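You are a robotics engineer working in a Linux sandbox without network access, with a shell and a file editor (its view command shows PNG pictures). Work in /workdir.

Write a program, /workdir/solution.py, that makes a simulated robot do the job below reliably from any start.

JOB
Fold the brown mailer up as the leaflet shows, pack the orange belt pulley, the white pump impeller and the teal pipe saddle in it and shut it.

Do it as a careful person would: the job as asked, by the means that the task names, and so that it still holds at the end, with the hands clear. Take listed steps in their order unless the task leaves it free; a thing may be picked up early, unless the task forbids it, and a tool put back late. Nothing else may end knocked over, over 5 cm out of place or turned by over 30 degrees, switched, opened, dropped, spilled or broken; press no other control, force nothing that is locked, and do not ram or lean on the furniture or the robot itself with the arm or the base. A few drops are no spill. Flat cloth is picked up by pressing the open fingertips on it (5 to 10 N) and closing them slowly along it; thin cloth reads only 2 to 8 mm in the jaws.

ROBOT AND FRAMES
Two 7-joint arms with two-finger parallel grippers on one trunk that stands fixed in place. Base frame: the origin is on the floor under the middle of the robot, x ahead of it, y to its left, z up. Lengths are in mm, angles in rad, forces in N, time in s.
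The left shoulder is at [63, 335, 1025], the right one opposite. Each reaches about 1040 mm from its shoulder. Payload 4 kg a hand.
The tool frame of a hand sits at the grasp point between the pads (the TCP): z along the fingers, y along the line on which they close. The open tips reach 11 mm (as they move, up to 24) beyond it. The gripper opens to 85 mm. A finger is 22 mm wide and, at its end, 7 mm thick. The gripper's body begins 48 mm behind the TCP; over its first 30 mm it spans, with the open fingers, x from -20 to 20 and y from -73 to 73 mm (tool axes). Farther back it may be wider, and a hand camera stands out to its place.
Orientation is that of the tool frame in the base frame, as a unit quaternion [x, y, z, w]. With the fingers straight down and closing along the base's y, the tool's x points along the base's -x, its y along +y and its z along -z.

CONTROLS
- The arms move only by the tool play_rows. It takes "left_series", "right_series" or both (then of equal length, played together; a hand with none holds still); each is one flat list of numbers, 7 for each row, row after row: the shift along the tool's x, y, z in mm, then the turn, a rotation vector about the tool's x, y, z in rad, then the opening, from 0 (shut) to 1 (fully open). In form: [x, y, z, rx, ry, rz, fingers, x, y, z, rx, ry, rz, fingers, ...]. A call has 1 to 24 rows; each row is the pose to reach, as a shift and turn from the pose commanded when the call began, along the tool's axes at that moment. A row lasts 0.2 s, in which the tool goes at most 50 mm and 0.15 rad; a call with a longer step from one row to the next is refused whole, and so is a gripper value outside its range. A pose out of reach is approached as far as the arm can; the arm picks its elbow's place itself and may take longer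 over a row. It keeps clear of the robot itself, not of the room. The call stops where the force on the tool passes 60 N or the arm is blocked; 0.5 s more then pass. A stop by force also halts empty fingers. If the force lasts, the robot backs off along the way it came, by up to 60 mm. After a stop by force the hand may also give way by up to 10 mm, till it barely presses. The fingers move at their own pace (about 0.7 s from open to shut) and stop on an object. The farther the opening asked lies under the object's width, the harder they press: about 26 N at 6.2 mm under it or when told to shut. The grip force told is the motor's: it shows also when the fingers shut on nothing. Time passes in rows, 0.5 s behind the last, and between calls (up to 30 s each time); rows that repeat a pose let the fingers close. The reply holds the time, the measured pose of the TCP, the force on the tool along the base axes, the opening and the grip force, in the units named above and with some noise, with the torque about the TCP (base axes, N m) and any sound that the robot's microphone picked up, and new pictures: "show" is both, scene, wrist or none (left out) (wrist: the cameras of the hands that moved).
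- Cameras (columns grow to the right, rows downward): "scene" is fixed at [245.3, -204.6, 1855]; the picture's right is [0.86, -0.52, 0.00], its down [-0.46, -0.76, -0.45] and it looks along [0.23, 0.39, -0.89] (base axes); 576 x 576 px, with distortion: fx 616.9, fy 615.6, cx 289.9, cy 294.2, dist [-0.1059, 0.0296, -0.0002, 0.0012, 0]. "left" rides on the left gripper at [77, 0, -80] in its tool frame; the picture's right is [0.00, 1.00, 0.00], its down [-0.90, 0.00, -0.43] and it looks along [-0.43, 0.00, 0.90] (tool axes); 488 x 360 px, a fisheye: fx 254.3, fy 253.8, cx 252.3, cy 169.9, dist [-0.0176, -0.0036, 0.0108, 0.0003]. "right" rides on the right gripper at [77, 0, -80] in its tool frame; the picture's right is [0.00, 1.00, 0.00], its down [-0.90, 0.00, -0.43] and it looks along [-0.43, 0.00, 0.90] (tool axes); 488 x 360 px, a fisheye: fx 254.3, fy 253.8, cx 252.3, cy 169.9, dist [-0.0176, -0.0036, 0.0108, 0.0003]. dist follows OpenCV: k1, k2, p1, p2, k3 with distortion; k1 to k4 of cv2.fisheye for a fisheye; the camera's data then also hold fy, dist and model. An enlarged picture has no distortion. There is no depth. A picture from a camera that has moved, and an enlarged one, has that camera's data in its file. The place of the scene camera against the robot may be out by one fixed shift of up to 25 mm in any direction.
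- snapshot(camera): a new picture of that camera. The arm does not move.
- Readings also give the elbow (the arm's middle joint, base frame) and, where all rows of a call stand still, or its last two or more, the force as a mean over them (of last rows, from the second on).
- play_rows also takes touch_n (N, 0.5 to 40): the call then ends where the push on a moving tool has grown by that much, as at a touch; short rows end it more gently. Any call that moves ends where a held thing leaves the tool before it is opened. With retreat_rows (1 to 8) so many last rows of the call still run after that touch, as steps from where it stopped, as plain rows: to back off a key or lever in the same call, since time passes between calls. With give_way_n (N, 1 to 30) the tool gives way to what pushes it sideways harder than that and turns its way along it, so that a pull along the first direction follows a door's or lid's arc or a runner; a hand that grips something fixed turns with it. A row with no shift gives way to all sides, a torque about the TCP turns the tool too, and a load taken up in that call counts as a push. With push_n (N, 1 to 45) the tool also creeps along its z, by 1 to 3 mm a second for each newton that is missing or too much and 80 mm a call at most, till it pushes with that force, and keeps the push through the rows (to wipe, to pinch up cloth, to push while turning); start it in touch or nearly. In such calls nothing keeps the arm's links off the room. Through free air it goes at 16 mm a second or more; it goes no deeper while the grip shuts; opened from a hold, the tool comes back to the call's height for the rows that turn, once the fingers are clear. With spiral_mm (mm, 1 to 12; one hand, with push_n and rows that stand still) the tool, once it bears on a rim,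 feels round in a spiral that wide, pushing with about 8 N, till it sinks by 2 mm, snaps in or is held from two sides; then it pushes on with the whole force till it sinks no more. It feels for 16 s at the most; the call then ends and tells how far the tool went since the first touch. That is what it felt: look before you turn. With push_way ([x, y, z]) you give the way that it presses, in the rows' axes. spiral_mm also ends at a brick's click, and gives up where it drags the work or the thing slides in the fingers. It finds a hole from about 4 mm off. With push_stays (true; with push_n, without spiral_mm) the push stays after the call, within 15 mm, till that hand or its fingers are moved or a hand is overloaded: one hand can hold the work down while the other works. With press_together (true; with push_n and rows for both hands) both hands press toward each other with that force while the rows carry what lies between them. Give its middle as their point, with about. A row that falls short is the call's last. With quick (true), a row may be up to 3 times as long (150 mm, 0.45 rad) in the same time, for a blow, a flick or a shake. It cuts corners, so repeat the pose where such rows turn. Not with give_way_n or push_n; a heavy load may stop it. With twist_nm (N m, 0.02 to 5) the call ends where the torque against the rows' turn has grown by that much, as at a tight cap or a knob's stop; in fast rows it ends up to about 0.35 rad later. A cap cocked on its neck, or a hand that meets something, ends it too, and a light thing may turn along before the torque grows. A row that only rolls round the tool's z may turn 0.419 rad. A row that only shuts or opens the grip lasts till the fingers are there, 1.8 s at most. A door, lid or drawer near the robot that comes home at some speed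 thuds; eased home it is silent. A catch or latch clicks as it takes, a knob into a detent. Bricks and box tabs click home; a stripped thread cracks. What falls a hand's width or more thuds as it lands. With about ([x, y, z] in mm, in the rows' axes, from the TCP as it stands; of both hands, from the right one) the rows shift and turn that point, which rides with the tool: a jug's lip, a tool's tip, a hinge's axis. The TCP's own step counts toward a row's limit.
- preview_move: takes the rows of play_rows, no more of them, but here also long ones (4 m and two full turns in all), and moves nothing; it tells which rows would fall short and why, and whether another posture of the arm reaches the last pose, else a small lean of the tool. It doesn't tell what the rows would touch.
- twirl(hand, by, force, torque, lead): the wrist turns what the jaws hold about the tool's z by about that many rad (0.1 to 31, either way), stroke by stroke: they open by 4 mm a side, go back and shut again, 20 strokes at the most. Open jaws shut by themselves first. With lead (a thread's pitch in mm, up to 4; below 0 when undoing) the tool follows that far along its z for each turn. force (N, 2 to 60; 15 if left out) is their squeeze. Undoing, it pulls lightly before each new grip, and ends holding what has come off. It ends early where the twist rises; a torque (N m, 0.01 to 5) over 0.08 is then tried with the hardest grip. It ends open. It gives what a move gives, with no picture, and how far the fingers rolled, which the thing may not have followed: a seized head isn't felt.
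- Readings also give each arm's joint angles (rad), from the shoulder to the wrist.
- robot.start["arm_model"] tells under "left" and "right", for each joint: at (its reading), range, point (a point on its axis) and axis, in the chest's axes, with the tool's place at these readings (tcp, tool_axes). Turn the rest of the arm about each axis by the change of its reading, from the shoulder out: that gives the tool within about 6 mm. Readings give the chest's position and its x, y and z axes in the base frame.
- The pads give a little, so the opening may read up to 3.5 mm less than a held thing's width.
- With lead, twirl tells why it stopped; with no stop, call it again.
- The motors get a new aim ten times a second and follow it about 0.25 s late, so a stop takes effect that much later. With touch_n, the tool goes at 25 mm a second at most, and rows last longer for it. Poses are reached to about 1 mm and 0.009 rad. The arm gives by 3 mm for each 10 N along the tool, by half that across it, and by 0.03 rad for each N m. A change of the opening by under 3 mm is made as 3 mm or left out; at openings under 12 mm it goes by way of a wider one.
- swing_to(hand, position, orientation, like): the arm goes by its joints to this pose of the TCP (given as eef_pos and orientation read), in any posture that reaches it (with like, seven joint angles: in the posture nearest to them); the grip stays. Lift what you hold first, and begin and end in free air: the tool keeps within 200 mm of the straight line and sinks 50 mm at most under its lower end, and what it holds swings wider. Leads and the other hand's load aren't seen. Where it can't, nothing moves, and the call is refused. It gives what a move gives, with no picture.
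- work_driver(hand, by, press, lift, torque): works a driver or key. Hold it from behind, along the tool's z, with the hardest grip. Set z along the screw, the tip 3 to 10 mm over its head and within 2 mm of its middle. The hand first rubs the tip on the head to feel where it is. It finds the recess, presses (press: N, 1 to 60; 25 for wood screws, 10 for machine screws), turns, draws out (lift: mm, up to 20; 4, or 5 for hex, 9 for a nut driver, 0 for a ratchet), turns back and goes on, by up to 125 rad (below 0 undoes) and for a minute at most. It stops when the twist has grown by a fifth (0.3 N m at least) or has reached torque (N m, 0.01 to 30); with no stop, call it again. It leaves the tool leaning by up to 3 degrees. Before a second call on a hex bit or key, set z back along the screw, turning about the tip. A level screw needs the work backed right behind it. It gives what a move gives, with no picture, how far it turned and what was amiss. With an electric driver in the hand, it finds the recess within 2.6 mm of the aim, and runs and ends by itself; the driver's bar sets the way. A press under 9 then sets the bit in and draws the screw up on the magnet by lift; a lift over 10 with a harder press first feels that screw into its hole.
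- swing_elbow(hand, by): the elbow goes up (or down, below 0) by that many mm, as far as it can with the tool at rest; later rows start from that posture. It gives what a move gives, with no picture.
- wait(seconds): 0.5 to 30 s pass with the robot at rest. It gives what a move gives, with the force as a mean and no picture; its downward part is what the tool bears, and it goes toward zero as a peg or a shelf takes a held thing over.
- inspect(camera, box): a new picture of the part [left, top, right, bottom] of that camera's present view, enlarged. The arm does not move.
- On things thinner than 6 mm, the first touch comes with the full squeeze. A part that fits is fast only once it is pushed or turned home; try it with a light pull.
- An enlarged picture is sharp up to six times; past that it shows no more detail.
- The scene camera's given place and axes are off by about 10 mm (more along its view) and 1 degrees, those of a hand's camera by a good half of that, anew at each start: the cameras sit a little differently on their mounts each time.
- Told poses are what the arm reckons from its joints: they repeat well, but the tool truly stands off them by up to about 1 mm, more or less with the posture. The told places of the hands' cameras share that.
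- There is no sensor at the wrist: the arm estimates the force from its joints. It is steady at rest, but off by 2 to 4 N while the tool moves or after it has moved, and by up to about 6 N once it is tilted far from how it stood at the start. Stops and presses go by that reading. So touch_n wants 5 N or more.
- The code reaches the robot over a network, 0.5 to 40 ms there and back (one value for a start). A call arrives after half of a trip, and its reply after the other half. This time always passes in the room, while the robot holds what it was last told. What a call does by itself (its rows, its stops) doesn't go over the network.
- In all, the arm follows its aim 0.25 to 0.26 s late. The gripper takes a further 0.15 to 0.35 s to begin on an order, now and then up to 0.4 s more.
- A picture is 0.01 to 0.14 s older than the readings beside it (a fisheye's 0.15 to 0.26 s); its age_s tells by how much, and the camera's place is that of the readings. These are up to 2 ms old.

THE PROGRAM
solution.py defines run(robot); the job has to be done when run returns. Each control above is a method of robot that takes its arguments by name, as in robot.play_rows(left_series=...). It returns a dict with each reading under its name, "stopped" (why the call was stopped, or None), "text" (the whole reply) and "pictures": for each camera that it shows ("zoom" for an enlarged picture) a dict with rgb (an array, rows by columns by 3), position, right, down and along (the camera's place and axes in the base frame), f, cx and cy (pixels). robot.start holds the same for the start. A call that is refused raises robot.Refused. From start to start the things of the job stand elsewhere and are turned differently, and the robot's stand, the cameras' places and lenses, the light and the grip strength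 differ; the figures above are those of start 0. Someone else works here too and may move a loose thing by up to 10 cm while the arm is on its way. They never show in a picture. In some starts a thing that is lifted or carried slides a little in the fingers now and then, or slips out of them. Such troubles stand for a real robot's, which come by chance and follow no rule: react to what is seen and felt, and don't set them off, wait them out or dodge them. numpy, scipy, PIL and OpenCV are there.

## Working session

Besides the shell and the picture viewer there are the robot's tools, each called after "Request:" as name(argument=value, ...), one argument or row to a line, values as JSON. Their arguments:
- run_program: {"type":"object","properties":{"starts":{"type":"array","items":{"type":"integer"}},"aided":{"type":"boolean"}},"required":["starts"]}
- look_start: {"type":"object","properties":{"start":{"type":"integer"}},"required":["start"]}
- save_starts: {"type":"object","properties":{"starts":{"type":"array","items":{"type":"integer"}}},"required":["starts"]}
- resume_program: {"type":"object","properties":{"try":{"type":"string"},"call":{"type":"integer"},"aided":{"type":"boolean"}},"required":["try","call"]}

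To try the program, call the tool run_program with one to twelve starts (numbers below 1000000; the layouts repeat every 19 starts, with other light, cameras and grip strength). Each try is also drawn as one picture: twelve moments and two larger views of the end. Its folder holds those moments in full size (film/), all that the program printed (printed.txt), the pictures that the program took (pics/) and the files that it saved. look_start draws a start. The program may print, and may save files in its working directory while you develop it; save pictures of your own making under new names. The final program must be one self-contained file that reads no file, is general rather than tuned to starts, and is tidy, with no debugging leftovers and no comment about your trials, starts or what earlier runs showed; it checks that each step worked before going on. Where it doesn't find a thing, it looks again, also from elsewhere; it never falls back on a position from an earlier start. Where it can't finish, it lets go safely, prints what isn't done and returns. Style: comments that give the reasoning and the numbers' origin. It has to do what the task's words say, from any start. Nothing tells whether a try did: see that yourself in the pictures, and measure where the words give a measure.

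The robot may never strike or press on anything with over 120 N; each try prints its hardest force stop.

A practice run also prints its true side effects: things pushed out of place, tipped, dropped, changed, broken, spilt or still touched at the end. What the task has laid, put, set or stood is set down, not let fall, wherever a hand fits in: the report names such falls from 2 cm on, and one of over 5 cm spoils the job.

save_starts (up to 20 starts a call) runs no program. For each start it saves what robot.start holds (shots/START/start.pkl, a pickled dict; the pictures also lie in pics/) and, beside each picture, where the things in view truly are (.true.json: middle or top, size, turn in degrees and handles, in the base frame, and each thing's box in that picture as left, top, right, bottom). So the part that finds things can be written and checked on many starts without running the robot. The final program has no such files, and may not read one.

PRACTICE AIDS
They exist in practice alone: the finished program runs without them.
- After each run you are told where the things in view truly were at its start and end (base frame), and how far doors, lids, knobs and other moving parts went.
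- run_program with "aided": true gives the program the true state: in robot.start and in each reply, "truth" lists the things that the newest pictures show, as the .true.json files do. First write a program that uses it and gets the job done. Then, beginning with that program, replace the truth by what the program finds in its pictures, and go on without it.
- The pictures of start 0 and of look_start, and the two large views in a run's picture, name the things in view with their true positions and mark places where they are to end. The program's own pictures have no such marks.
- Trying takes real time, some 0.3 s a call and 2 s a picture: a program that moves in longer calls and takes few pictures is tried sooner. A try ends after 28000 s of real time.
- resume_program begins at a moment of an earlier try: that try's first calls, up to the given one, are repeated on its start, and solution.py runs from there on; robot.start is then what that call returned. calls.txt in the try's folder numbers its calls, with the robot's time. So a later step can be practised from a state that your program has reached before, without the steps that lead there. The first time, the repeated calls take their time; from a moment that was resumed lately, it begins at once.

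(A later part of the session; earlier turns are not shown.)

Request:
run_program(
  starts=[1001,2005,3012,4020,5031,6043],
)

```text
start 1001: the program ran to its end; ended at 833 s after 386 calls; force stops 0; side effects: none; picture: runs/083_start1001/film.png
truly, at the start (base frame, mm): brown mailer middle [502.0, 77.0, 741.0], turned -108.0 degrees; orange belt pulley middle [444.0, -357.0, 752.0], turned -32.0 degrees; brown mailer inside top [506.0, 76.0, 743.0], turned -108.0 degrees; white pump impeller middle [481.0, -298.0, 752.0], turned -32.0 degrees; teal pipe saddle middle [518.0, -239.0, 752.0], turned -32.0 degrees; brown mailer front wall middle [421.0, 103.0, 741.0], turned to 0.0 degrees (shut 90.0, open 0.0); brown mailer right front ear middle [389.0, 0.0, 741.0], turned to -0.0 degrees (shut 90.0, open 0.0); brown mailer right outer wall middle [465.0, -39.0, 741.0], turned to -0.0 degrees (shut 90.0, open 0.0); brown mailer back wall middle [584.0, 52.0, 741.0], turned to -0.0 degrees (shut 90.0, open 0.0); brown mailer right wall top middle [454.0, -75.0, 741.0], turned to -0.0 degrees (shut 90.0, open 0.0); brown mailer right back ear middle [549.0, -51.0, 741.0], turned to 0.0 degrees (shut 90.0, open 0.0); brown mailer left front ear middle [454.0, 205.0, 741.0], turned to -0.0 degrees (shut 90.0, open 0.0); brown mailer right inner wall middle [443.0, -110.0, 741.0], turned to -0.0 degrees (shut 90.0, open 0.0); brown mailer left outer wall middle [539.0, 194.0, 741.0], turned to -0.0 degrees (shut 90.0, open 0.0); brown mailer left back ear middle [614.0, 155.0, 741.0], turned to 0.0 degrees (shut 90.0, open 0.0); brown mailer left wall top middle [550.0, 230.0, 741.0], turned to -0.0 degrees (shut 90.0, open 0.0)
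truly, at the end (base frame, mm): brown mailer middle [483.0, 116.0, 741.0], turned -91.0 degrees; orange belt pulley middle [499.0, 76.0, 751.0], turned 23.0 degrees; brown mailer inside top [487.0, 116.0, 743.0], turned -91.0 degrees; teal pipe saddle middle [459.0, 118.0, 751.0], turned 89.0 degrees; grey order tray middle [481.0, -298.0, 744.0], turned -32.0 degrees; blue cloth middle [714.0, 515.0, 763.0], its own corners [[637.0, 538.0, 741.0], [644.0, 426.0, 747.0], [791.0, 549.0, 741.0], [698.0, 576.0, 758.0]], 21% lying open; brown mailer right wall top middle [483.0, 30.0, 809.0], turned to 90.7 degrees (shut 90.0, open 0.0); brown mailer left wall top middle [484.0, 201.0, 809.0], turned to 93.2 degrees (shut 90.0, open 0.0); brown mailer right outer wall middle [483.0, 27.0, 776.0], turned to 89.6 degrees (shut 90.0, open 0.0); brown mailer left outer wall middle [484.0, 204.0, 776.0], turned to 89.6 degrees (shut 90.0, open 0.0); brown mailer right front ear middle [454.0, 31.0, 774.0], turned to 89.4 degrees (shut 90.0, open 0.0); brown mailer right lid wing middle [485.0, 39.0, 782.0], turned to 90.3 degrees (shut 90.0, open 0.0); brown mailer right inner wall middle [483.0, 34.0, 776.0], turned to 88.7 degrees (shut 90.0, open 0.0); brown mailer left lid wing middle [486.0, 193.0, 782.0], turned to 89.9 degrees (shut 90.0, open 0.0)
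truly, parts that move: brown mailer front wall turns from 90 (shut) to 0 (open) degrees: 0 at the start, -18.1 to 90.4 on the way, 89.3 at the end; brown mailer right front ear turns from 90 (shut) to 0 (open) degrees: -0 at the start, -0 to 155.6 on the way, 89.4 at the end; brown mailer right outer wall turns from 90 (shut) to 0 (open) degrees: -0 at the start, -0 to 90.4 on the way, 89.6 at the end; brown mailer back wall turns from 90 (shut) to 0 (open) degrees: -0 at the start, -0.2 to 151.6 on the way, 91.1 at the end; brown mailer right wall top turns from 90 (shut) to 0 (open) degrees: -0 at the start, -0 to 94.8 on the way, 90.7 at the end; brown mailer right back ear turns from 90 (shut) to 0 (open) degrees: 0 at the start, -40.6 to 158.8 on the way, 90.3 at the end; brown mailer left front ear turns from 90 (shut) to 0 (open) degrees: -0 at the start, -0 to 153.4 on the way, 89.4 at the end; brown mailer right inner wall turns from 90 (shut) to 0 (open) degrees: -0 at the start, -0 to 110.3 on the way, 88.7 at the end
The mailer is folded, packed and shut.

start 2005: the program ran to its end; ended at 851 s after 390 calls; force stops 0; side effects: none; picture: runs/083_start2005/film.png
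truly, at the start (base frame, mm): brown mailer middle [385.0, 143.0, 741.0], turned -36.0 degrees; orange belt pulley middle [521.0, -115.0, 752.0], turned -172.0 degrees; brown mailer inside top [388.0, 147.0, 743.0], turned -36.0 degrees; white pump impeller middle [530.0, -185.0, 752.0], turned -172.0 degrees; teal pipe saddle middle [539.0, -254.0, 752.0], turned -172.0 degrees; grey order tray middle [530.0, -185.0, 744.0], turned -172.0 degrees; brown mailer right outer wall middle [484.0, 70.0, 741.0], turned to -0.0 degrees (shut 90.0, open 0.0); brown mailer right back ear middle [522.0, 147.0, 741.0], turned to 0.0 degrees (shut 90.0, open 0.0); brown mailer back wall middle [436.0, 212.0, 741.0], turned to -0.0 degrees (shut 90.0, open 0.0); brown mailer right wall top middle [514.0, 48.0, 741.0], turned to -0.0 degrees (shut 90.0, open 0.0); brown mailer right front ear middle [422.0, 12.0, 741.0], turned to -0.0 degrees (shut 90.0, open 0.0); brown mailer front wall middle [335.0, 75.0, 741.0], turned to 0.0 degrees (shut 90.0, open 0.0); brown mailer right inner wall middle [543.0, 27.0, 741.0], turned to -0.0 degrees (shut 90.0, open 0.0); brown mailer right lid wing middle [568.0, 218.0, 741.0], turned to 0.0 degrees (shut 90.0, open 0.0); brown mailer lid middle [486.0, 280.0, 741.0], turned to -0.0 degrees (shut 90.0, open 0.0); brown mailer left back ear middle [349.0, 275.0, 741.0], turned to 0.0 degrees (shut 90.0, open 0.0)
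truly, at the end (base frame, mm): brown mailer middle [483.0, 117.0, 741.0], turned -91.0 degrees; orange belt pulley middle [500.0, 75.0, 751.0], turned -149.0 degrees; brown mailer inside top [487.0, 117.0, 743.0], turned -91.0 degrees; teal pipe saddle middle [466.0, 115.0, 751.0], turned -92.0 degrees; grey order tray middle [530.0, -185.0, 744.0], turned -172.0 degrees; blue cloth middle [618.0, 566.0, 762.0], its own corners [[537.0, 589.0, 741.0], [544.0, 477.0, 747.0], [691.0, 601.0, 741.0], [603.0, 628.0, 765.0]], 24% lying open; brown mailer left wall top middle [485.0, 202.0, 809.0], turned to 94.2 degrees (shut 90.0, open 0.0); brown mailer right wall top middle [481.0, 32.0, 810.0], turned to 89.0 degrees (shut 90.0, open 0.0); brown mailer left outer wall middle [485.0, 206.0, 776.0], turned to 89.6 degrees (shut 90.0, open 0.0); brown mailer left lid wing middle [486.0, 195.0, 784.0], turned to 89.1 degrees (shut 90.0, open 0.0); brown mailer right outer wall middle [481.0, 29.0, 776.0], turned to 89.6 degrees (shut 90.0, open 0.0); brown mailer right lid wing middle [482.0, 40.0, 784.0], turned to 89.1 degrees (shut 90.0, open 0.0); brown mailer left inner wall middle [485.0, 199.0, 776.0], turned to 85.1 degrees (shut 90.0, open 0.0); brown mailer right front ear middle [452.0, 33.0, 774.0], turned to 89.4 degrees (shut 90.0, open 0.0); brown mailer right inner wall middle [481.0, 36.0, 776.0], turned to 90.4 degrees (shut 90.0, open 0.0)
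truly, parts that move: brown mailer right outer wall turns from 90 (shut) to 0 (open) degrees: -0 at the start, -0.1 to 90.4 on the way, 89.6 at the end; brown mailer right back ear turns from 90 (shut) to 0 (open) degrees: 0 at the start, -48.5 to 154.9 on the way, 89.4 at the end; brown mailer back wall turns from 90 (shut) to 0 (open) degrees: -0 at the start, -0 to 153.7 on the way, 91.1 at the end; brown mailer right wall top turns from 90 (shut) to 0 (open) degrees: -0 at the start, -0 to 98.2 on the way, 89 at the end; brown mailer right front ear turns from 90 (shut) to 0 (open) degrees: -0 at the start, -0 to 157 on the way, 89.4 at the end; brown mailer front wall turns from 90 (shut) to 0 (open) degrees: 0 at the start, -17.2 to 90.6 on the way, 89.3 at the end; brown mailer right inner wall turns from 90 (shut) to 0 (open) degrees: -0 at the start, -0 to 109.2 on the way, 90.4 at the end; brown mailer right lid wing turns from 90 (shut) to 0 (open) degrees: 0 at the start, -8.6 to 150.2 on the way, 89.1 at the end
The mailer is folded, packed and shut.

start 3012: the program ran to its end; ended at 190 s after 81 calls; force stops 0; side effects: none; picture: runs/083_start3012/film.png
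truly, at the start (base frame, mm): brown mailer middle [385.0, 143.0, 741.0], turned -37.0 degrees; orange belt pulley middle [521.0, -116.0, 752.0], turned -172.0 degrees; brown mailer inside top [388.0, 146.0, 743.0], turned -37.0 degrees; white pump impeller middle [530.0, -185.0, 752.0], turned -172.0 degrees; teal pipe saddle middle [539.0, -254.0, 752.0], turned -172.0 degrees; grey order tray middle [530.0, -185.0, 744.0], turned -172.0 degrees; brown mailer right back ear middle [522.0, 147.0, 741.0], turned to 0.0 degrees (shut 90.0, open 0.0); brown mailer right lid wing middle [568.0, 218.0, 741.0], turned to 0.0 degrees (shut 90.0, open 0.0); brown mailer back wall middle [436.0, 212.0, 741.0], turned to -0.0 degrees (shut 90.0, open 0.0); brown mailer right outer wall middle [484.0, 70.0, 741.0], turned to -0.0 degrees (shut 90.0, open 0.0); brown mailer right wall top middle [514.0, 48.0, 741.0], turned to -0.0 degrees (shut 90.0, open 0.0); brown mailer lid middle [486.0, 279.0, 741.0], turned to -0.0 degrees (shut 90.0, open 0.0); brown mailer right inner wall middle [543.0, 26.0, 741.0], turned to -0.0 degrees (shut 90.0, open 0.0); brown mailer right front ear middle [422.0, 12.0, 741.0], turned to -0.0 degrees (shut 90.0, open 0.0); brown mailer tuck flap middle [534.0, 344.0, 741.0], turned to -0.0 degrees (shut 90.0, open 0.0); brown mailer left back ear middle [349.0, 275.0, 741.0], turned to 0.0 degrees (shut 90.0, open 0.0)
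truly, at the end (base frame, mm): brown mailer middle [315.0, 166.0, 741.0], turned -88.0 degrees; orange belt pulley middle [521.0, -116.0, 752.0], turned -172.0 degrees; brown mailer inside top [319.0, 166.0, 743.0], turned -88.0 degrees; white pump impeller middle [530.0, -185.0, 752.0], turned -172.0 degrees; teal pipe saddle middle [539.0, -254.0, 752.0], turned -172.0 degrees; grey order tray middle [530.0, -185.0, 744.0], turned -172.0 degrees; brown mailer right inner wall middle [321.0, -30.0, 742.0], turned to -0.0 degrees (shut 90.0, open 0.0); blue cloth middle [614.0, 565.0, 763.0], its own corners [[537.0, 588.0, 741.0], [544.0, 476.0, 747.0], [691.0, 599.0, 741.0], [598.0, 626.0, 758.0]], 21% lying open; brown mailer left inner wall middle [309.0, 362.0, 742.0], turned to -0.0 degrees (shut 90.0, open 0.0); brown mailer right wall top middle [320.0, 6.0, 742.0], turned to -0.0 degrees (shut 90.0, open 0.0); brown mailer left wall top middle [310.0, 326.0, 742.0], turned to 0.0 degrees (shut 90.0, open 0.0); brown mailer right outer wall middle [319.0, 44.0, 742.0], turned to 0.0 degrees (shut 90.0, open 0.0); brown mailer right back ear middle [402.0, 61.0, 742.0], turned to 0.0 degrees (shut 90.0, open 0.0); brown mailer left back ear middle [395.0, 277.0, 742.0], turned to 0.0 degrees (shut 90.0, open 0.0); brown mailer left outer wall middle [311.0, 289.0, 742.0], turned to 0.0 degrees (shut 90.0, open 0.0); brown mailer right lid wing middle [487.0, 70.0, 742.0], turned to 0.0 degrees (shut 90.0, open 0.0)
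truly, parts that move: brown mailer right back ear turns from 90 (shut) to 0 (open) degrees: 0 at the start, 0 to 0 on the way, 0 at the end; brown mailer right lid wing turns from 90 (shut) to 0 (open) degrees: 0 at the start, 0 to 0 on the way, 0 at the end; brown mailer back wall turns from 90 (shut) to 0 (open) degrees: -0 at the start, -0 to -0 on the way, 0 at the end; brown mailer right outer wall turns from 90 (shut) to 0 (open) degrees: -0 at the start, -0 to -0 on the way, 0 at the end; brown mailer right wall top turns from 90 (shut) to 0 (open) degrees: -0 at the start, -0 to -0 on the way, -0 at the end; brown mailer lid turns from 90 (shut) to 0 (open) degrees: -0 at the start, -0 to -0 on the way, -0 at the end; brown mailer right inner wall turns from 90 (shut) to 0 (open) degrees: -0 at the start, -0 to -0 on the way, -0 at the end; brown mailer right front ear turns from 90 (shut) to 0 (open) degrees: -0 at the start, -0 to -0 on the way, 0 at the end
Stopped: right hand out of reach, approached as far as the arm can: row 5 (row 5: the arm would meet the robot's body; short by 5.0 mm and 0.0 rad). Not done: fold up its front and back; fold in its ears; roll over and lock its sides; pack the orange belt pulley; pack the white pump impeller; pack the teal pipe saddle; fold its tuck and wings; shut it.

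start 4020: the program ran to its end; ended at 846 s after 394 calls; force stops 0; side effects: none; picture: runs/083_start4020/film.png
truly, at the start (base frame, mm): brown mailer middle [450.0, 6.0, 741.0], turned -118.0 degrees; orange belt pulley middle [615.0, -310.0, 752.0], turned 89.0 degrees; brown mailer inside top [453.0, 4.0, 743.0], turned -118.0 degrees; white pump impeller middle [545.0, -309.0, 752.0], turned 89.0 degrees; teal pipe saddle middle [475.0, -307.0, 752.0], turned 89.0 degrees; brown mailer left outer wall middle [507.0, 114.0, 741.0], turned to -0.0 degrees (shut 90.0, open 0.0); brown mailer front wall middle [374.0, 46.0, 741.0], turned to 0.0 degrees (shut 90.0, open 0.0); brown mailer left front ear middle [426.0, 141.0, 741.0], turned to -0.0 degrees (shut 90.0, open 0.0); brown mailer back wall middle [525.0, -34.0, 741.0], turned to -0.0 degrees (shut 90.0, open 0.0); brown mailer left wall top middle [524.0, 147.0, 741.0], turned to -0.0 degrees (shut 90.0, open 0.0); brown mailer left back ear middle [574.0, 62.0, 741.0], turned to 0.0 degrees (shut 90.0, open 0.0); brown mailer left inner wall middle [541.0, 180.0, 741.0], turned to -0.0 degrees (shut 90.0, open 0.0); brown mailer right front ear middle [325.0, -50.0, 741.0], turned to -0.0 degrees (shut 90.0, open 0.0); brown mailer right outer wall middle [392.0, -102.0, 741.0], turned to -0.0 degrees (shut 90.0, open 0.0); brown mailer right back ear middle [474.0, -128.0, 741.0], turned to 0.0 degrees (shut 90.0, open 0.0); brown mailer lid middle [599.0, -73.0, 741.0], turned to -0.0 degrees (shut 90.0, open 0.0)
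truly, at the end (base frame, mm): brown mailer middle [484.0, 119.0, 741.0], turned -91.0 degrees; orange belt pulley middle [502.0, 80.0, 751.0], turned 150.0 degrees; brown mailer inside top [488.0, 119.0, 743.0], turned -91.0 degrees; teal pipe saddle middle [469.0, 120.0, 751.0], turned -93.0 degrees; grey order tray middle [545.0, -309.0, 744.0], turned 89.0 degrees; blue cloth middle [664.0, 515.0, 763.0], its own corners [[587.0, 539.0, 741.0], [594.0, 426.0, 747.0], [741.0, 549.0, 741.0], [648.0, 577.0, 758.0]], 21% lying open; brown mailer right wall top middle [482.0, 34.0, 809.0], turned to 90.7 degrees (shut 90.0, open 0.0); brown mailer left wall top middle [485.0, 204.0, 809.0], turned to 93.1 degrees (shut 90.0, open 0.0); brown mailer right outer wall middle [482.0, 30.0, 776.0], turned to 89.6 degrees (shut 90.0, open 0.0); brown mailer left outer wall middle [485.0, 207.0, 776.0], turned to 89.6 degrees (shut 90.0, open 0.0); brown mailer right lid wing middle [483.0, 42.0, 784.0], turned to 90.3 degrees (shut 90.0, open 0.0); brown mailer left lid wing middle [486.0, 196.0, 784.0], turned to 89.3 degrees (shut 90.0, open 0.0); brown mailer right inner wall middle [482.0, 37.0, 776.0], turned to 88.7 degrees (shut 90.0, open 0.0); brown mailer left inner wall middle [485.0, 200.0, 776.0], turned to 86.3 degrees (shut 90.0, open 0.0)
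truly, parts that move: brown mailer left outer wall turns from 90 (shut) to 0 (open) degrees: -0 at the start, -0 to 90.3 on the way, 89.6 at the end; brown mailer front wall turns from 90 (shut) to 0 (open) degrees: 0 at the start, -16.8 to 90.7 on the way, 89.2 at the end; brown mailer left front ear turns from 90 (shut) to 0 (open) degrees: -0 at the start, -0 to 156.3 on the way, 89.4 at the end; brown mailer back wall turns from 90 (shut) to 0 (open) degrees: -0 at the start, -0 to 152.7 on the way, 91.1 at the end; brown mailer left wall top turns from 90 (shut) to 0 (open) degrees: -0 at the start, -0 to 98.9 on the way, 93.1 at the end; brown mailer left back ear turns from 90 (shut) to 0 (open) degrees: 0 at the start, -44.8 to 157.6 on the way, 89.5 at the end; brown mailer left inner wall turns from 90 (shut) to 0 (open) degrees: -0 at the start, -0 to 109.5 on the way, 86.3 at the end; brown mailer right front ear turns from 90 (shut) to 0 (open) degrees: -0 at the start, -0 to 154.5 on the way, 89.4 at the end
The mailer is folded, packed and shut.

start 5031: the program ran to its end; ended at 850 s after 384 calls; force stops 0; side effects: none; picture: runs/083_start5031/film.png
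truly, at the start (base frame, mm): brown mailer middle [479.0, 160.0, 741.0], turned -87.0 degrees; orange belt pulley middle [561.0, -141.0, 752.0], turned -89.0 degrees; brown mailer inside top [483.0, 160.0, 743.0], turned -87.0 degrees; white pump impeller middle [631.0, -139.0, 752.0], turned -89.0 degrees; teal pipe saddle middle [701.0, -137.0, 752.0], turned -89.0 degrees; grey order tray middle [631.0, -139.0, 744.0], turned -89.0 degrees; brown mailer right inner wall middle [491.0, -36.0, 741.0], turned to -0.0 degrees (shut 90.0, open 0.0); brown mailer back wall middle [564.0, 165.0, 741.0], turned to -0.0 degrees (shut 90.0, open 0.0); brown mailer left back ear middle [556.0, 272.0, 741.0], turned to 0.0 degrees (shut 90.0, open 0.0); brown mailer left outer wall middle [472.0, 282.0, 741.0], turned to -0.0 degrees (shut 90.0, open 0.0); brown mailer front wall middle [394.0, 155.0, 741.0], turned to 0.0 degrees (shut 90.0, open 0.0); brown mailer right wall top middle [488.0, 0.0, 741.0], turned to -0.0 degrees (shut 90.0, open 0.0); brown mailer left wall top middle [469.0, 320.0, 741.0], turned to -0.0 degrees (shut 90.0, open 0.0); brown mailer left front ear middle [389.0, 262.0, 741.0], turned to -0.0 degrees (shut 90.0, open 0.0); brown mailer lid middle [648.0, 170.0, 741.0], turned to -0.0 degrees (shut 90.0, open 0.0); brown mailer right back ear middle [569.0, 57.0, 741.0], turned to 0.0 degrees (shut 90.0, open 0.0)
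truly, at the end (base frame, mm): brown mailer middle [483.0, 120.0, 741.0], turned -91.0 degrees; orange belt pulley middle [499.0, 80.0, 751.0], turned -64.0 degrees; brown mailer inside top [487.0, 120.0, 743.0], turned -91.0 degrees; teal pipe saddle middle [457.0, 122.0, 751.0], turned 91.0 degrees; grey order tray middle [631.0, -139.0, 744.0], turned -89.0 degrees; brown mailer left wall top middle [484.0, 205.0, 809.0], turned to 93.1 degrees (shut 90.0, open 0.0); brown mailer right wall top middle [481.0, 35.0, 809.0], turned to 91.4 degrees (shut 90.0, open 0.0); blue cloth middle [714.0, 615.0, 763.0], its own corners [[637.0, 638.0, 741.0], [644.0, 526.0, 747.0], [791.0, 649.0, 741.0], [698.0, 676.0, 758.0]], 21% lying open; brown mailer left outer wall middle [484.0, 208.0, 776.0], turned to 89.6 degrees (shut 90.0, open 0.0); brown mailer right outer wall middle [481.0, 31.0, 776.0], turned to 89.6 degrees (shut 90.0, open 0.0); brown mailer left lid wing middle [486.0, 197.0, 782.0], turned to 89.7 degrees (shut 90.0, open 0.0); brown mailer right lid wing middle [483.0, 43.0, 782.0], turned to 90.2 degrees (shut 90.0, open 0.0); brown mailer right inner wall middle [481.0, 38.0, 776.0], turned to 88.0 degrees (shut 90.0, open 0.0)
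truly, parts that move: brown mailer right inner wall turns from 90 (shut) to 0 (open) degrees: -0 at the start, -0 to 110.2 on the way, 88 at the end; brown mailer back wall turns from 90 (shut) to 0 (open) degrees: -0 at the start, -0.1 to 153.3 on the way, 91.1 at the end; brown mailer left back ear turns from 90 (shut) to 0 (open) degrees: 0 at the start, -47.2 to 156 on the way, 89.5 at the end; brown mailer left outer wall turns from 90 (shut) to 0 (open) degrees: -0 at the start, -0 to 90.4 on the way, 89.6 at the end; brown mailer front wall turns from 90 (shut) to 0 (open) degrees: 0 at the start, -16 to 90.8 on the way, 89.3 at the end; brown mailer right wall top turns from 90 (shut) to 0 (open) degrees: -0 at the start, -0 to 96.6 on the way, 91.4 at the end; brown mailer left wall top turns from 90 (shut) to 0 (open) degrees: -0 at the start, -0 to 98.5 on the way, 93.1 at the end; brown mailer left front ear turns from 90 (shut) to 0 (open) degrees: -0 at the start, -0 to 155.9 on the way, 89.5 at the end
The mailer is folded, packed and shut.

start 6043: the program ran to its end; ended at 166 s after 74 calls; force stops 0; side effects: none; picture: runs/083_start6043/film.png
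truly, at the start (base frame, mm): brown mailer middle [349.0, 47.0, 741.0], turned -96.0 degrees; orange belt pulley middle [374.0, -289.0, 752.0], turned -56.0 degrees; brown mailer inside top [353.0, 47.0, 743.0], turned -96.0 degrees; white pump impeller middle [431.0, -249.0, 752.0], turned -56.0 degrees; teal pipe saddle middle [489.0, -210.0, 752.0], turned -56.0 degrees; brown mailer back wall middle [434.0, 38.0, 741.0], turned to -0.0 degrees (shut 90.0, open 0.0); brown mailer lid middle [517.0, 29.0, 741.0], turned to -0.0 degrees (shut 90.0, open 0.0); brown mailer left back ear middle [444.0, 145.0, 741.0], turned to 0.0 degrees (shut 90.0, open 0.0); brown mailer left lid wing middle [528.0, 130.0, 741.0], turned to 0.0 degrees (shut 90.0, open 0.0); brown mailer right back ear middle [420.0, -69.0, 741.0], turned to 0.0 degrees (shut 90.0, open 0.0); brown mailer right lid wing middle [505.0, -73.0, 741.0], turned to 0.0 degrees (shut 90.0, open 0.0); brown mailer tuck flap middle [597.0, 20.0, 741.0], turned to -0.0 degrees (shut 90.0, open 0.0); brown mailer left outer wall middle [362.0, 169.0, 741.0], turned to -0.0 degrees (shut 90.0, open 0.0); brown mailer right outer wall middle [335.0, -75.0, 741.0], turned to -0.0 degrees (shut 90.0, open 0.0); brown mailer left wall top middle [366.0, 206.0, 741.0], turned to -0.0 degrees (shut 90.0, open 0.0); brown mailer front wall middle [264.0, 56.0, 741.0], turned to 0.0 degrees (shut 90.0, open 0.0)
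truly, at the end (base frame, mm): brown mailer middle [304.0, 143.0, 742.0], turned -88.0 degrees; orange belt pulley middle [374.0, -289.0, 752.0], turned -56.0 degrees; brown mailer inside top [308.0, 144.0, 743.0], turned -88.0 degrees; white pump impeller middle [431.0, -249.0, 752.0], turned -56.0 degrees; teal pipe saddle middle [489.0, -210.0, 752.0], turned -56.0 degrees; grey order tray middle [431.0, -249.0, 744.0], turned -56.0 degrees; brown mailer right inner wall middle [312.0, -53.0, 742.0], turned to -0.0 degrees (shut 90.0, open 0.0); blue cloth middle [614.0, 565.0, 763.0], its own corners [[537.0, 589.0, 741.0], [544.0, 476.0, 747.0], [691.0, 599.0, 741.0], [598.0, 627.0, 758.0]], 21% lying open; brown mailer left inner wall middle [295.0, 340.0, 742.0], turned to 0.0 degrees (shut 90.0, open 0.0); brown mailer right wall top middle [310.0, -16.0, 742.0], turned to 0.0 degrees (shut 90.0, open 0.0); brown mailer left wall top middle [297.0, 303.0, 742.0], turned to 0.0 degrees (shut 90.0, open 0.0); brown mailer right outer wall middle [309.0, 21.0, 742.0], turned to 0.0 degrees (shut 90.0, open 0.0); brown mailer right back ear middle [392.0, 39.0, 742.0], turned to 0.0 degrees (shut 90.0, open 0.0); brown mailer left back ear middle [383.0, 255.0, 742.0], turned to 0.0 degrees (shut 90.0, open 0.0); brown mailer left outer wall middle [299.0, 266.0, 742.0], turned to 0.0 degrees (shut 90.0, open 0.0); brown mailer left lid wing middle [468.0, 252.0, 742.0], turned to 0.0 degrees (shut 90.0, open 0.0)
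truly, parts that move: brown mailer back wall turns from 90 (shut) to 0 (open) degrees: -0 at the start, -0 to -0 on the way, 0 at the end; brown mailer lid turns from 90 (shut) to 0 (open) degrees: -0 at the start, -0 to -0 on the way, -0 at the end; brown mailer left back ear turns from 90 (shut) to 0 (open) degrees: 0 at the start, 0 to 0 on the way, 0 at the end; brown mailer left lid wing turns from 90 (shut) to 0 (open) degrees: 0 at the start, 0 to 0 on the way, 0 at the end; brown mailer right back ear turns from 90 (shut) to 0 (open) degrees: 0 at the start, 0 to 0 on the way, 0 at the end; brown mailer right lid wing turns from 90 (shut) to 0 (open) degrees: 0 at the start, 0 to 0 on the way, 0 at the end; brown mailer tuck flap turns from 90 (shut) to 0 (open) degrees: -0 at the start, -0 to -0 on the way, -0 at the end; brown mailer left outer wall turns from 90 (shut) to 0 (open) degrees: -0 at the start, -0 to -0 on the way, 0 at the end
Stopped: right hand out of reach, approached as far as the arm can: row 5 (row 5: the arm would meet the robot's body; short by 5.0 mm and 0.0 rad). Not done: fold up its front and back; fold in its ears; roll over and lock its sides; pack the orange belt pulley; pack the white pump impeller; pack the teal pipe saddle; fold its tuck and wings; shut it.
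```

```bash
cd /workdir && wc -l src/*.py && cat src/g_walls.py
```

```text
   53 src/a_base.py
  123 src/b_mailer.py
  281 src/c_arms.py
  291 src/d_eyes.py
  154 src/f_job.py
  169 src/g_walls.py
  223 src/h_sides.py
  171 src/i_pack.py
  116 src/j_lid.py
   66 src/k_run.py
 1647 total

    # ---- the front wall
    # Flat card gives no hold, so the blank is slid until its front wall stands 24 mm over the
    # table's edge, where a finger gets under it.

    @staticmethod
    def cage(box, spots, wider=0.0, z=-1.5):
        """Shut fingertips in two cut-outs of the blank. They have to bear on the table, or the
        card would slip under them."""
        poses = {}
        for hand, (u, v) in spots.items():
            aside = np.sign(v) * wider * (abs(v) < 100)
            poses[hand] = box.pose((SIDE[hand] * (u + wider), v + aside, z))
        return poses

    def plan_drag(self):
        """The cut-outs and the way to the edge that leave most room to the blank and the arms. The
        notches hold it best; the corners beside the ears are nearer, but leave 4 degrees of play."""
        notch, front, rear = (123.5, 124.5), (143.6, -65.5), (143.6, 65.5)
        plans = []
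        for y in range(100, 320, 20):
            goal = self.square_at(self.edge + LID_V - 24, y)
            later = self.want({"right": [self.front_grip(goal)], "left": [self.floor_hold(goal)]})
            for bulge in ((0, 0), (0, 40), (0, 80), (0, -40), (-30, 0), (30, 0), (-30, 60), (30, 60)):
                way = [self.box.between(goal, k).moved(np.array([*bulge, 0]) * np.sin(np.pi * k))
                       for k in np.linspace(0, 1, 11)]
                drawback = later + self.crowding(way[1:]) + 0.03 * (abs(y - 170) + np.hypot(*bulge))
                for rank, spots in enumerate(({"right": notch, "left": notch}, {"right": front, "left": rear})):
                    cages = [self.cage(box, spots, 12, z) for box in way[::2] for z in (0, 170)]
                    off_table = max(self.edge + 15 - pose.tip[0] for cage in cages for pose in cage.values())
                    want = self.want({hand: [cage[hand] for cage in cages] for hand in SIDE})
                    plans.append((drawback + want + 2 * max(off_table, 0) + 14 * rank, spots, way))
        return min(plans, key=lambda plan: plan[0])[1:]

    def bring_to_edge(self):
        hands = self.hands
        spots, way = self.plan_drag()
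        for hand in SIDE:
            self.ready(hand, *[self.cage(box, spots)[hand] for box in way[::5]])
        for _ in range(5):
            hands.go({hand: [pose] for hand, pose in self.cage(self.box, spots, 12, 170).items()}, step=40)
            planned = self.box
            self.look(*SIDE)
            overhang = self.edge - self.box.at(38, -LID_V, 0)[0]
            if 16 < overhang < min(45, self.edge - 180) and abs(self.box.yaw - SQUARE) < 5:
                return
            spots, way = self.plan_drag()
            if np.linalg.norm(self.box.origin - planned.origin) > 15:
                continue                 # it has been moved: look again from the new place
            hands.go({hand: [pose.back(170), pose.back(15)]
                      for hand, pose in self.cage(self.box, spots, 12).items()}, step=40)
            cages = [self.cage(self.box, spots, 12)] + [self.cage(box, spots) for box in way]
            cages.append(self.cage(way[-1], spots, 8, 0))
            hands.go({hand: [cage[hand] for cage in cages] for hand in SIDE}, step=9)
            self.box = way[-1]
        raise Trouble("the blank was not brought to the table's edge")

    @staticmethod
    def along_front(box, angle, aslant):
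        """Axes of a hand whose jaws fit a front wall at this angle. It slants to the right in
        the wall's plane, and its camera is on the left."""
        return turn(box.axes[:, 0] * (90 - angle) * DEG) @ box.attitude(aslant, 0, 180)

    def front_grip(self, box):
        return Pose(box.bent({"front": FIRST_GRIP}).on("front", 38, 32 - LID_V),
                    self.along_front(box, FIRST_GRIP, 19))

    @staticmethod
    def floor_hold(box):
        return box.pose((-30, 10, CARD), 8, 135)

    def raise_front_wall(self):
        """The left hand presses the floor down; the right lifts the wall on one finger and takes
        it. True if it is in the jaws."""
        hands, box = self.hands, self.box
        axes, hold = self.front_grip(box).axes, self.floor_hold(box)
        across = box.bent({"front": FIRST_GRIP}).frame("front")[0][:, 2]

        def under(angle, deep, gap):
            rim = box.bent({"front": angle}).on("front", 38, -LID_V, -CARD / 2)
            return Pose(rim + np.cross(across, box.axes[:, 0]) * deep + across * gap / 2, axes, gap)

        # The finger draws out a little as it lifts, so that friction helps and does not jam the rim.
        lifting = [under(*stage) for stage in np.linspace((0, 22, 82), (FIRST_GRIP, 16, 22), 12)]
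        later = self.place_for_back_wall()
        self.ready("right", lifting[0], *[self.walked(later, self.front_grip(later), *angles)
                                        for angles in ((0, FIRST_GRIP), (70, 92), WALK, (0, 90))])
        hands.move("left", hold.back(60), hold.back(8))
        hands.move("left", hold.moved(-8 * UP), step=5)
        start = lifting[0].moved(-7 * across)
        hands.move("right", start.back(40).raised(box.origin[2] + 110), start.back(40), step=40)
        hands.move("right", start, *lifting, under(FIRST_GRIP, 32, 16), step=8)
        hands.move("right", self.front_grip(box), step=3)
        hands.jaws("right", 0)
        hands.move("left", hold.back(30), box.pose((-150, 60, 170), 25, 170))
        held = hands.holds_card("right")
        if held:
            self.box = box.bent({"front": FIRST_GRIP})
        else:
            self.let_go("right")
        self.look("left", creases=["front"])
        return held

    def take_front_wall(self):
        for _ in range(3):
            self.bring_to_edge()
            if self.raise_front_wall():
                return
        raise Trouble("the front wall is not in the jaws")

    # ---- the back wall

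    def carry(self, hand, goal):
        """Slide the mailer over the table by the wall that the hand holds."""
        grip = self.hands.aim[hand]
        self.hands.move(hand, *[grip.riding(self.box, self.box.between(goal, k)) for k in (0.5, 1)], step=12)
        self.box = goal

    @staticmethod
    def walked(box, grip, floor, wall):
        """The grip on the front wall, with the floor turned up about the back crease and the
        wall at an angle to the table."""
        axis = -box.axes[:, 0]
        grip = grip.hinged(box.at(0, -FLOOR_V, CARD / 2), axis, wall - floor - FIRST_GRIP)
        return grip.hinged(box.at(0, FLOOR_V, CARD / 2), axis, floor)

    @staticmethod
    def tuck_hold(box):
        return box.pose((-35, 240, CARD), 25, 170)

    def find_place(self, places, poses, points=RIM):
        """The best of some places (x, y, drawback) to slide the mailer to, for the poses that the
        hands will need there."""
        def drawback(place):
            goal = self.square_at(*place[:2])
            way = [self.box.between(goal, k) for k in (0.25, 0.5, 0.75, 1)]
            return place[2] + self.crowding(way, points) + self.want(poses(goal))

        return self.square_at(*min(places, key=drawback)[:2])

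    def place_for_back_wall(self):
        """Near enough for the right arm, but with the back crease still on the table."""
        def poses(box):
            grip = self.front_grip(box)
            return {"right": [grip, self.walked(box, grip, *WALK)], "left": [self.tuck_hold(box)]}

        nearest = max(300, self.edge - 10)
        return self.find_place([(nearest + x, self.box.origin[1] + y, 0.02 * abs(x - 30) + 0.03 * abs(y))
                                for x in range(0, 100, 15) for y in range(-100, 101, 20)], poses)

    def fold_back_wall(self):
        """No finger gets under the back wall, so it is held down and the floor is turned over
        it. A crease keeps 0.55 of its bend, and at 140 degrees the ears meet the sides."""
        hands, (top, slant) = self.hands, WALK
        self.carry("right", self.place_for_back_wall())
        box, grip, hold = self.box, hands.aim["right"], self.tuck_hold(self.box)
        hands.move("left", hold.back(100), hold.back(10))
        hands.move("left", hold.moved(-7 * UP), step=5)
        hands.move("right", *[self.walked(box, grip, a, np.interp(a, [0, top], [FIRST_GRIP, slant]))
                              for a in span(0, top, 6)], step=10)
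        st('walk')
        hands.wait(5)
        # The left hand lets go once the floor is well past upright, and cannot tip back again.
        back = [self.walked(box, grip, a, np.interp(a, [0, 68, 92], [91, 102, slant])) for a in range(132, -1, -6)]
        hands.move("right", *back[:11], step=10)
        st('back')
        hands.move("left", hold.back(30), hold.back(30).moved(box.axes @ [-200, 0, 100]))
        hands.move("right", *back[11:], step=10)
        self.box = box.bent({"front": 90, "back": 70})
```

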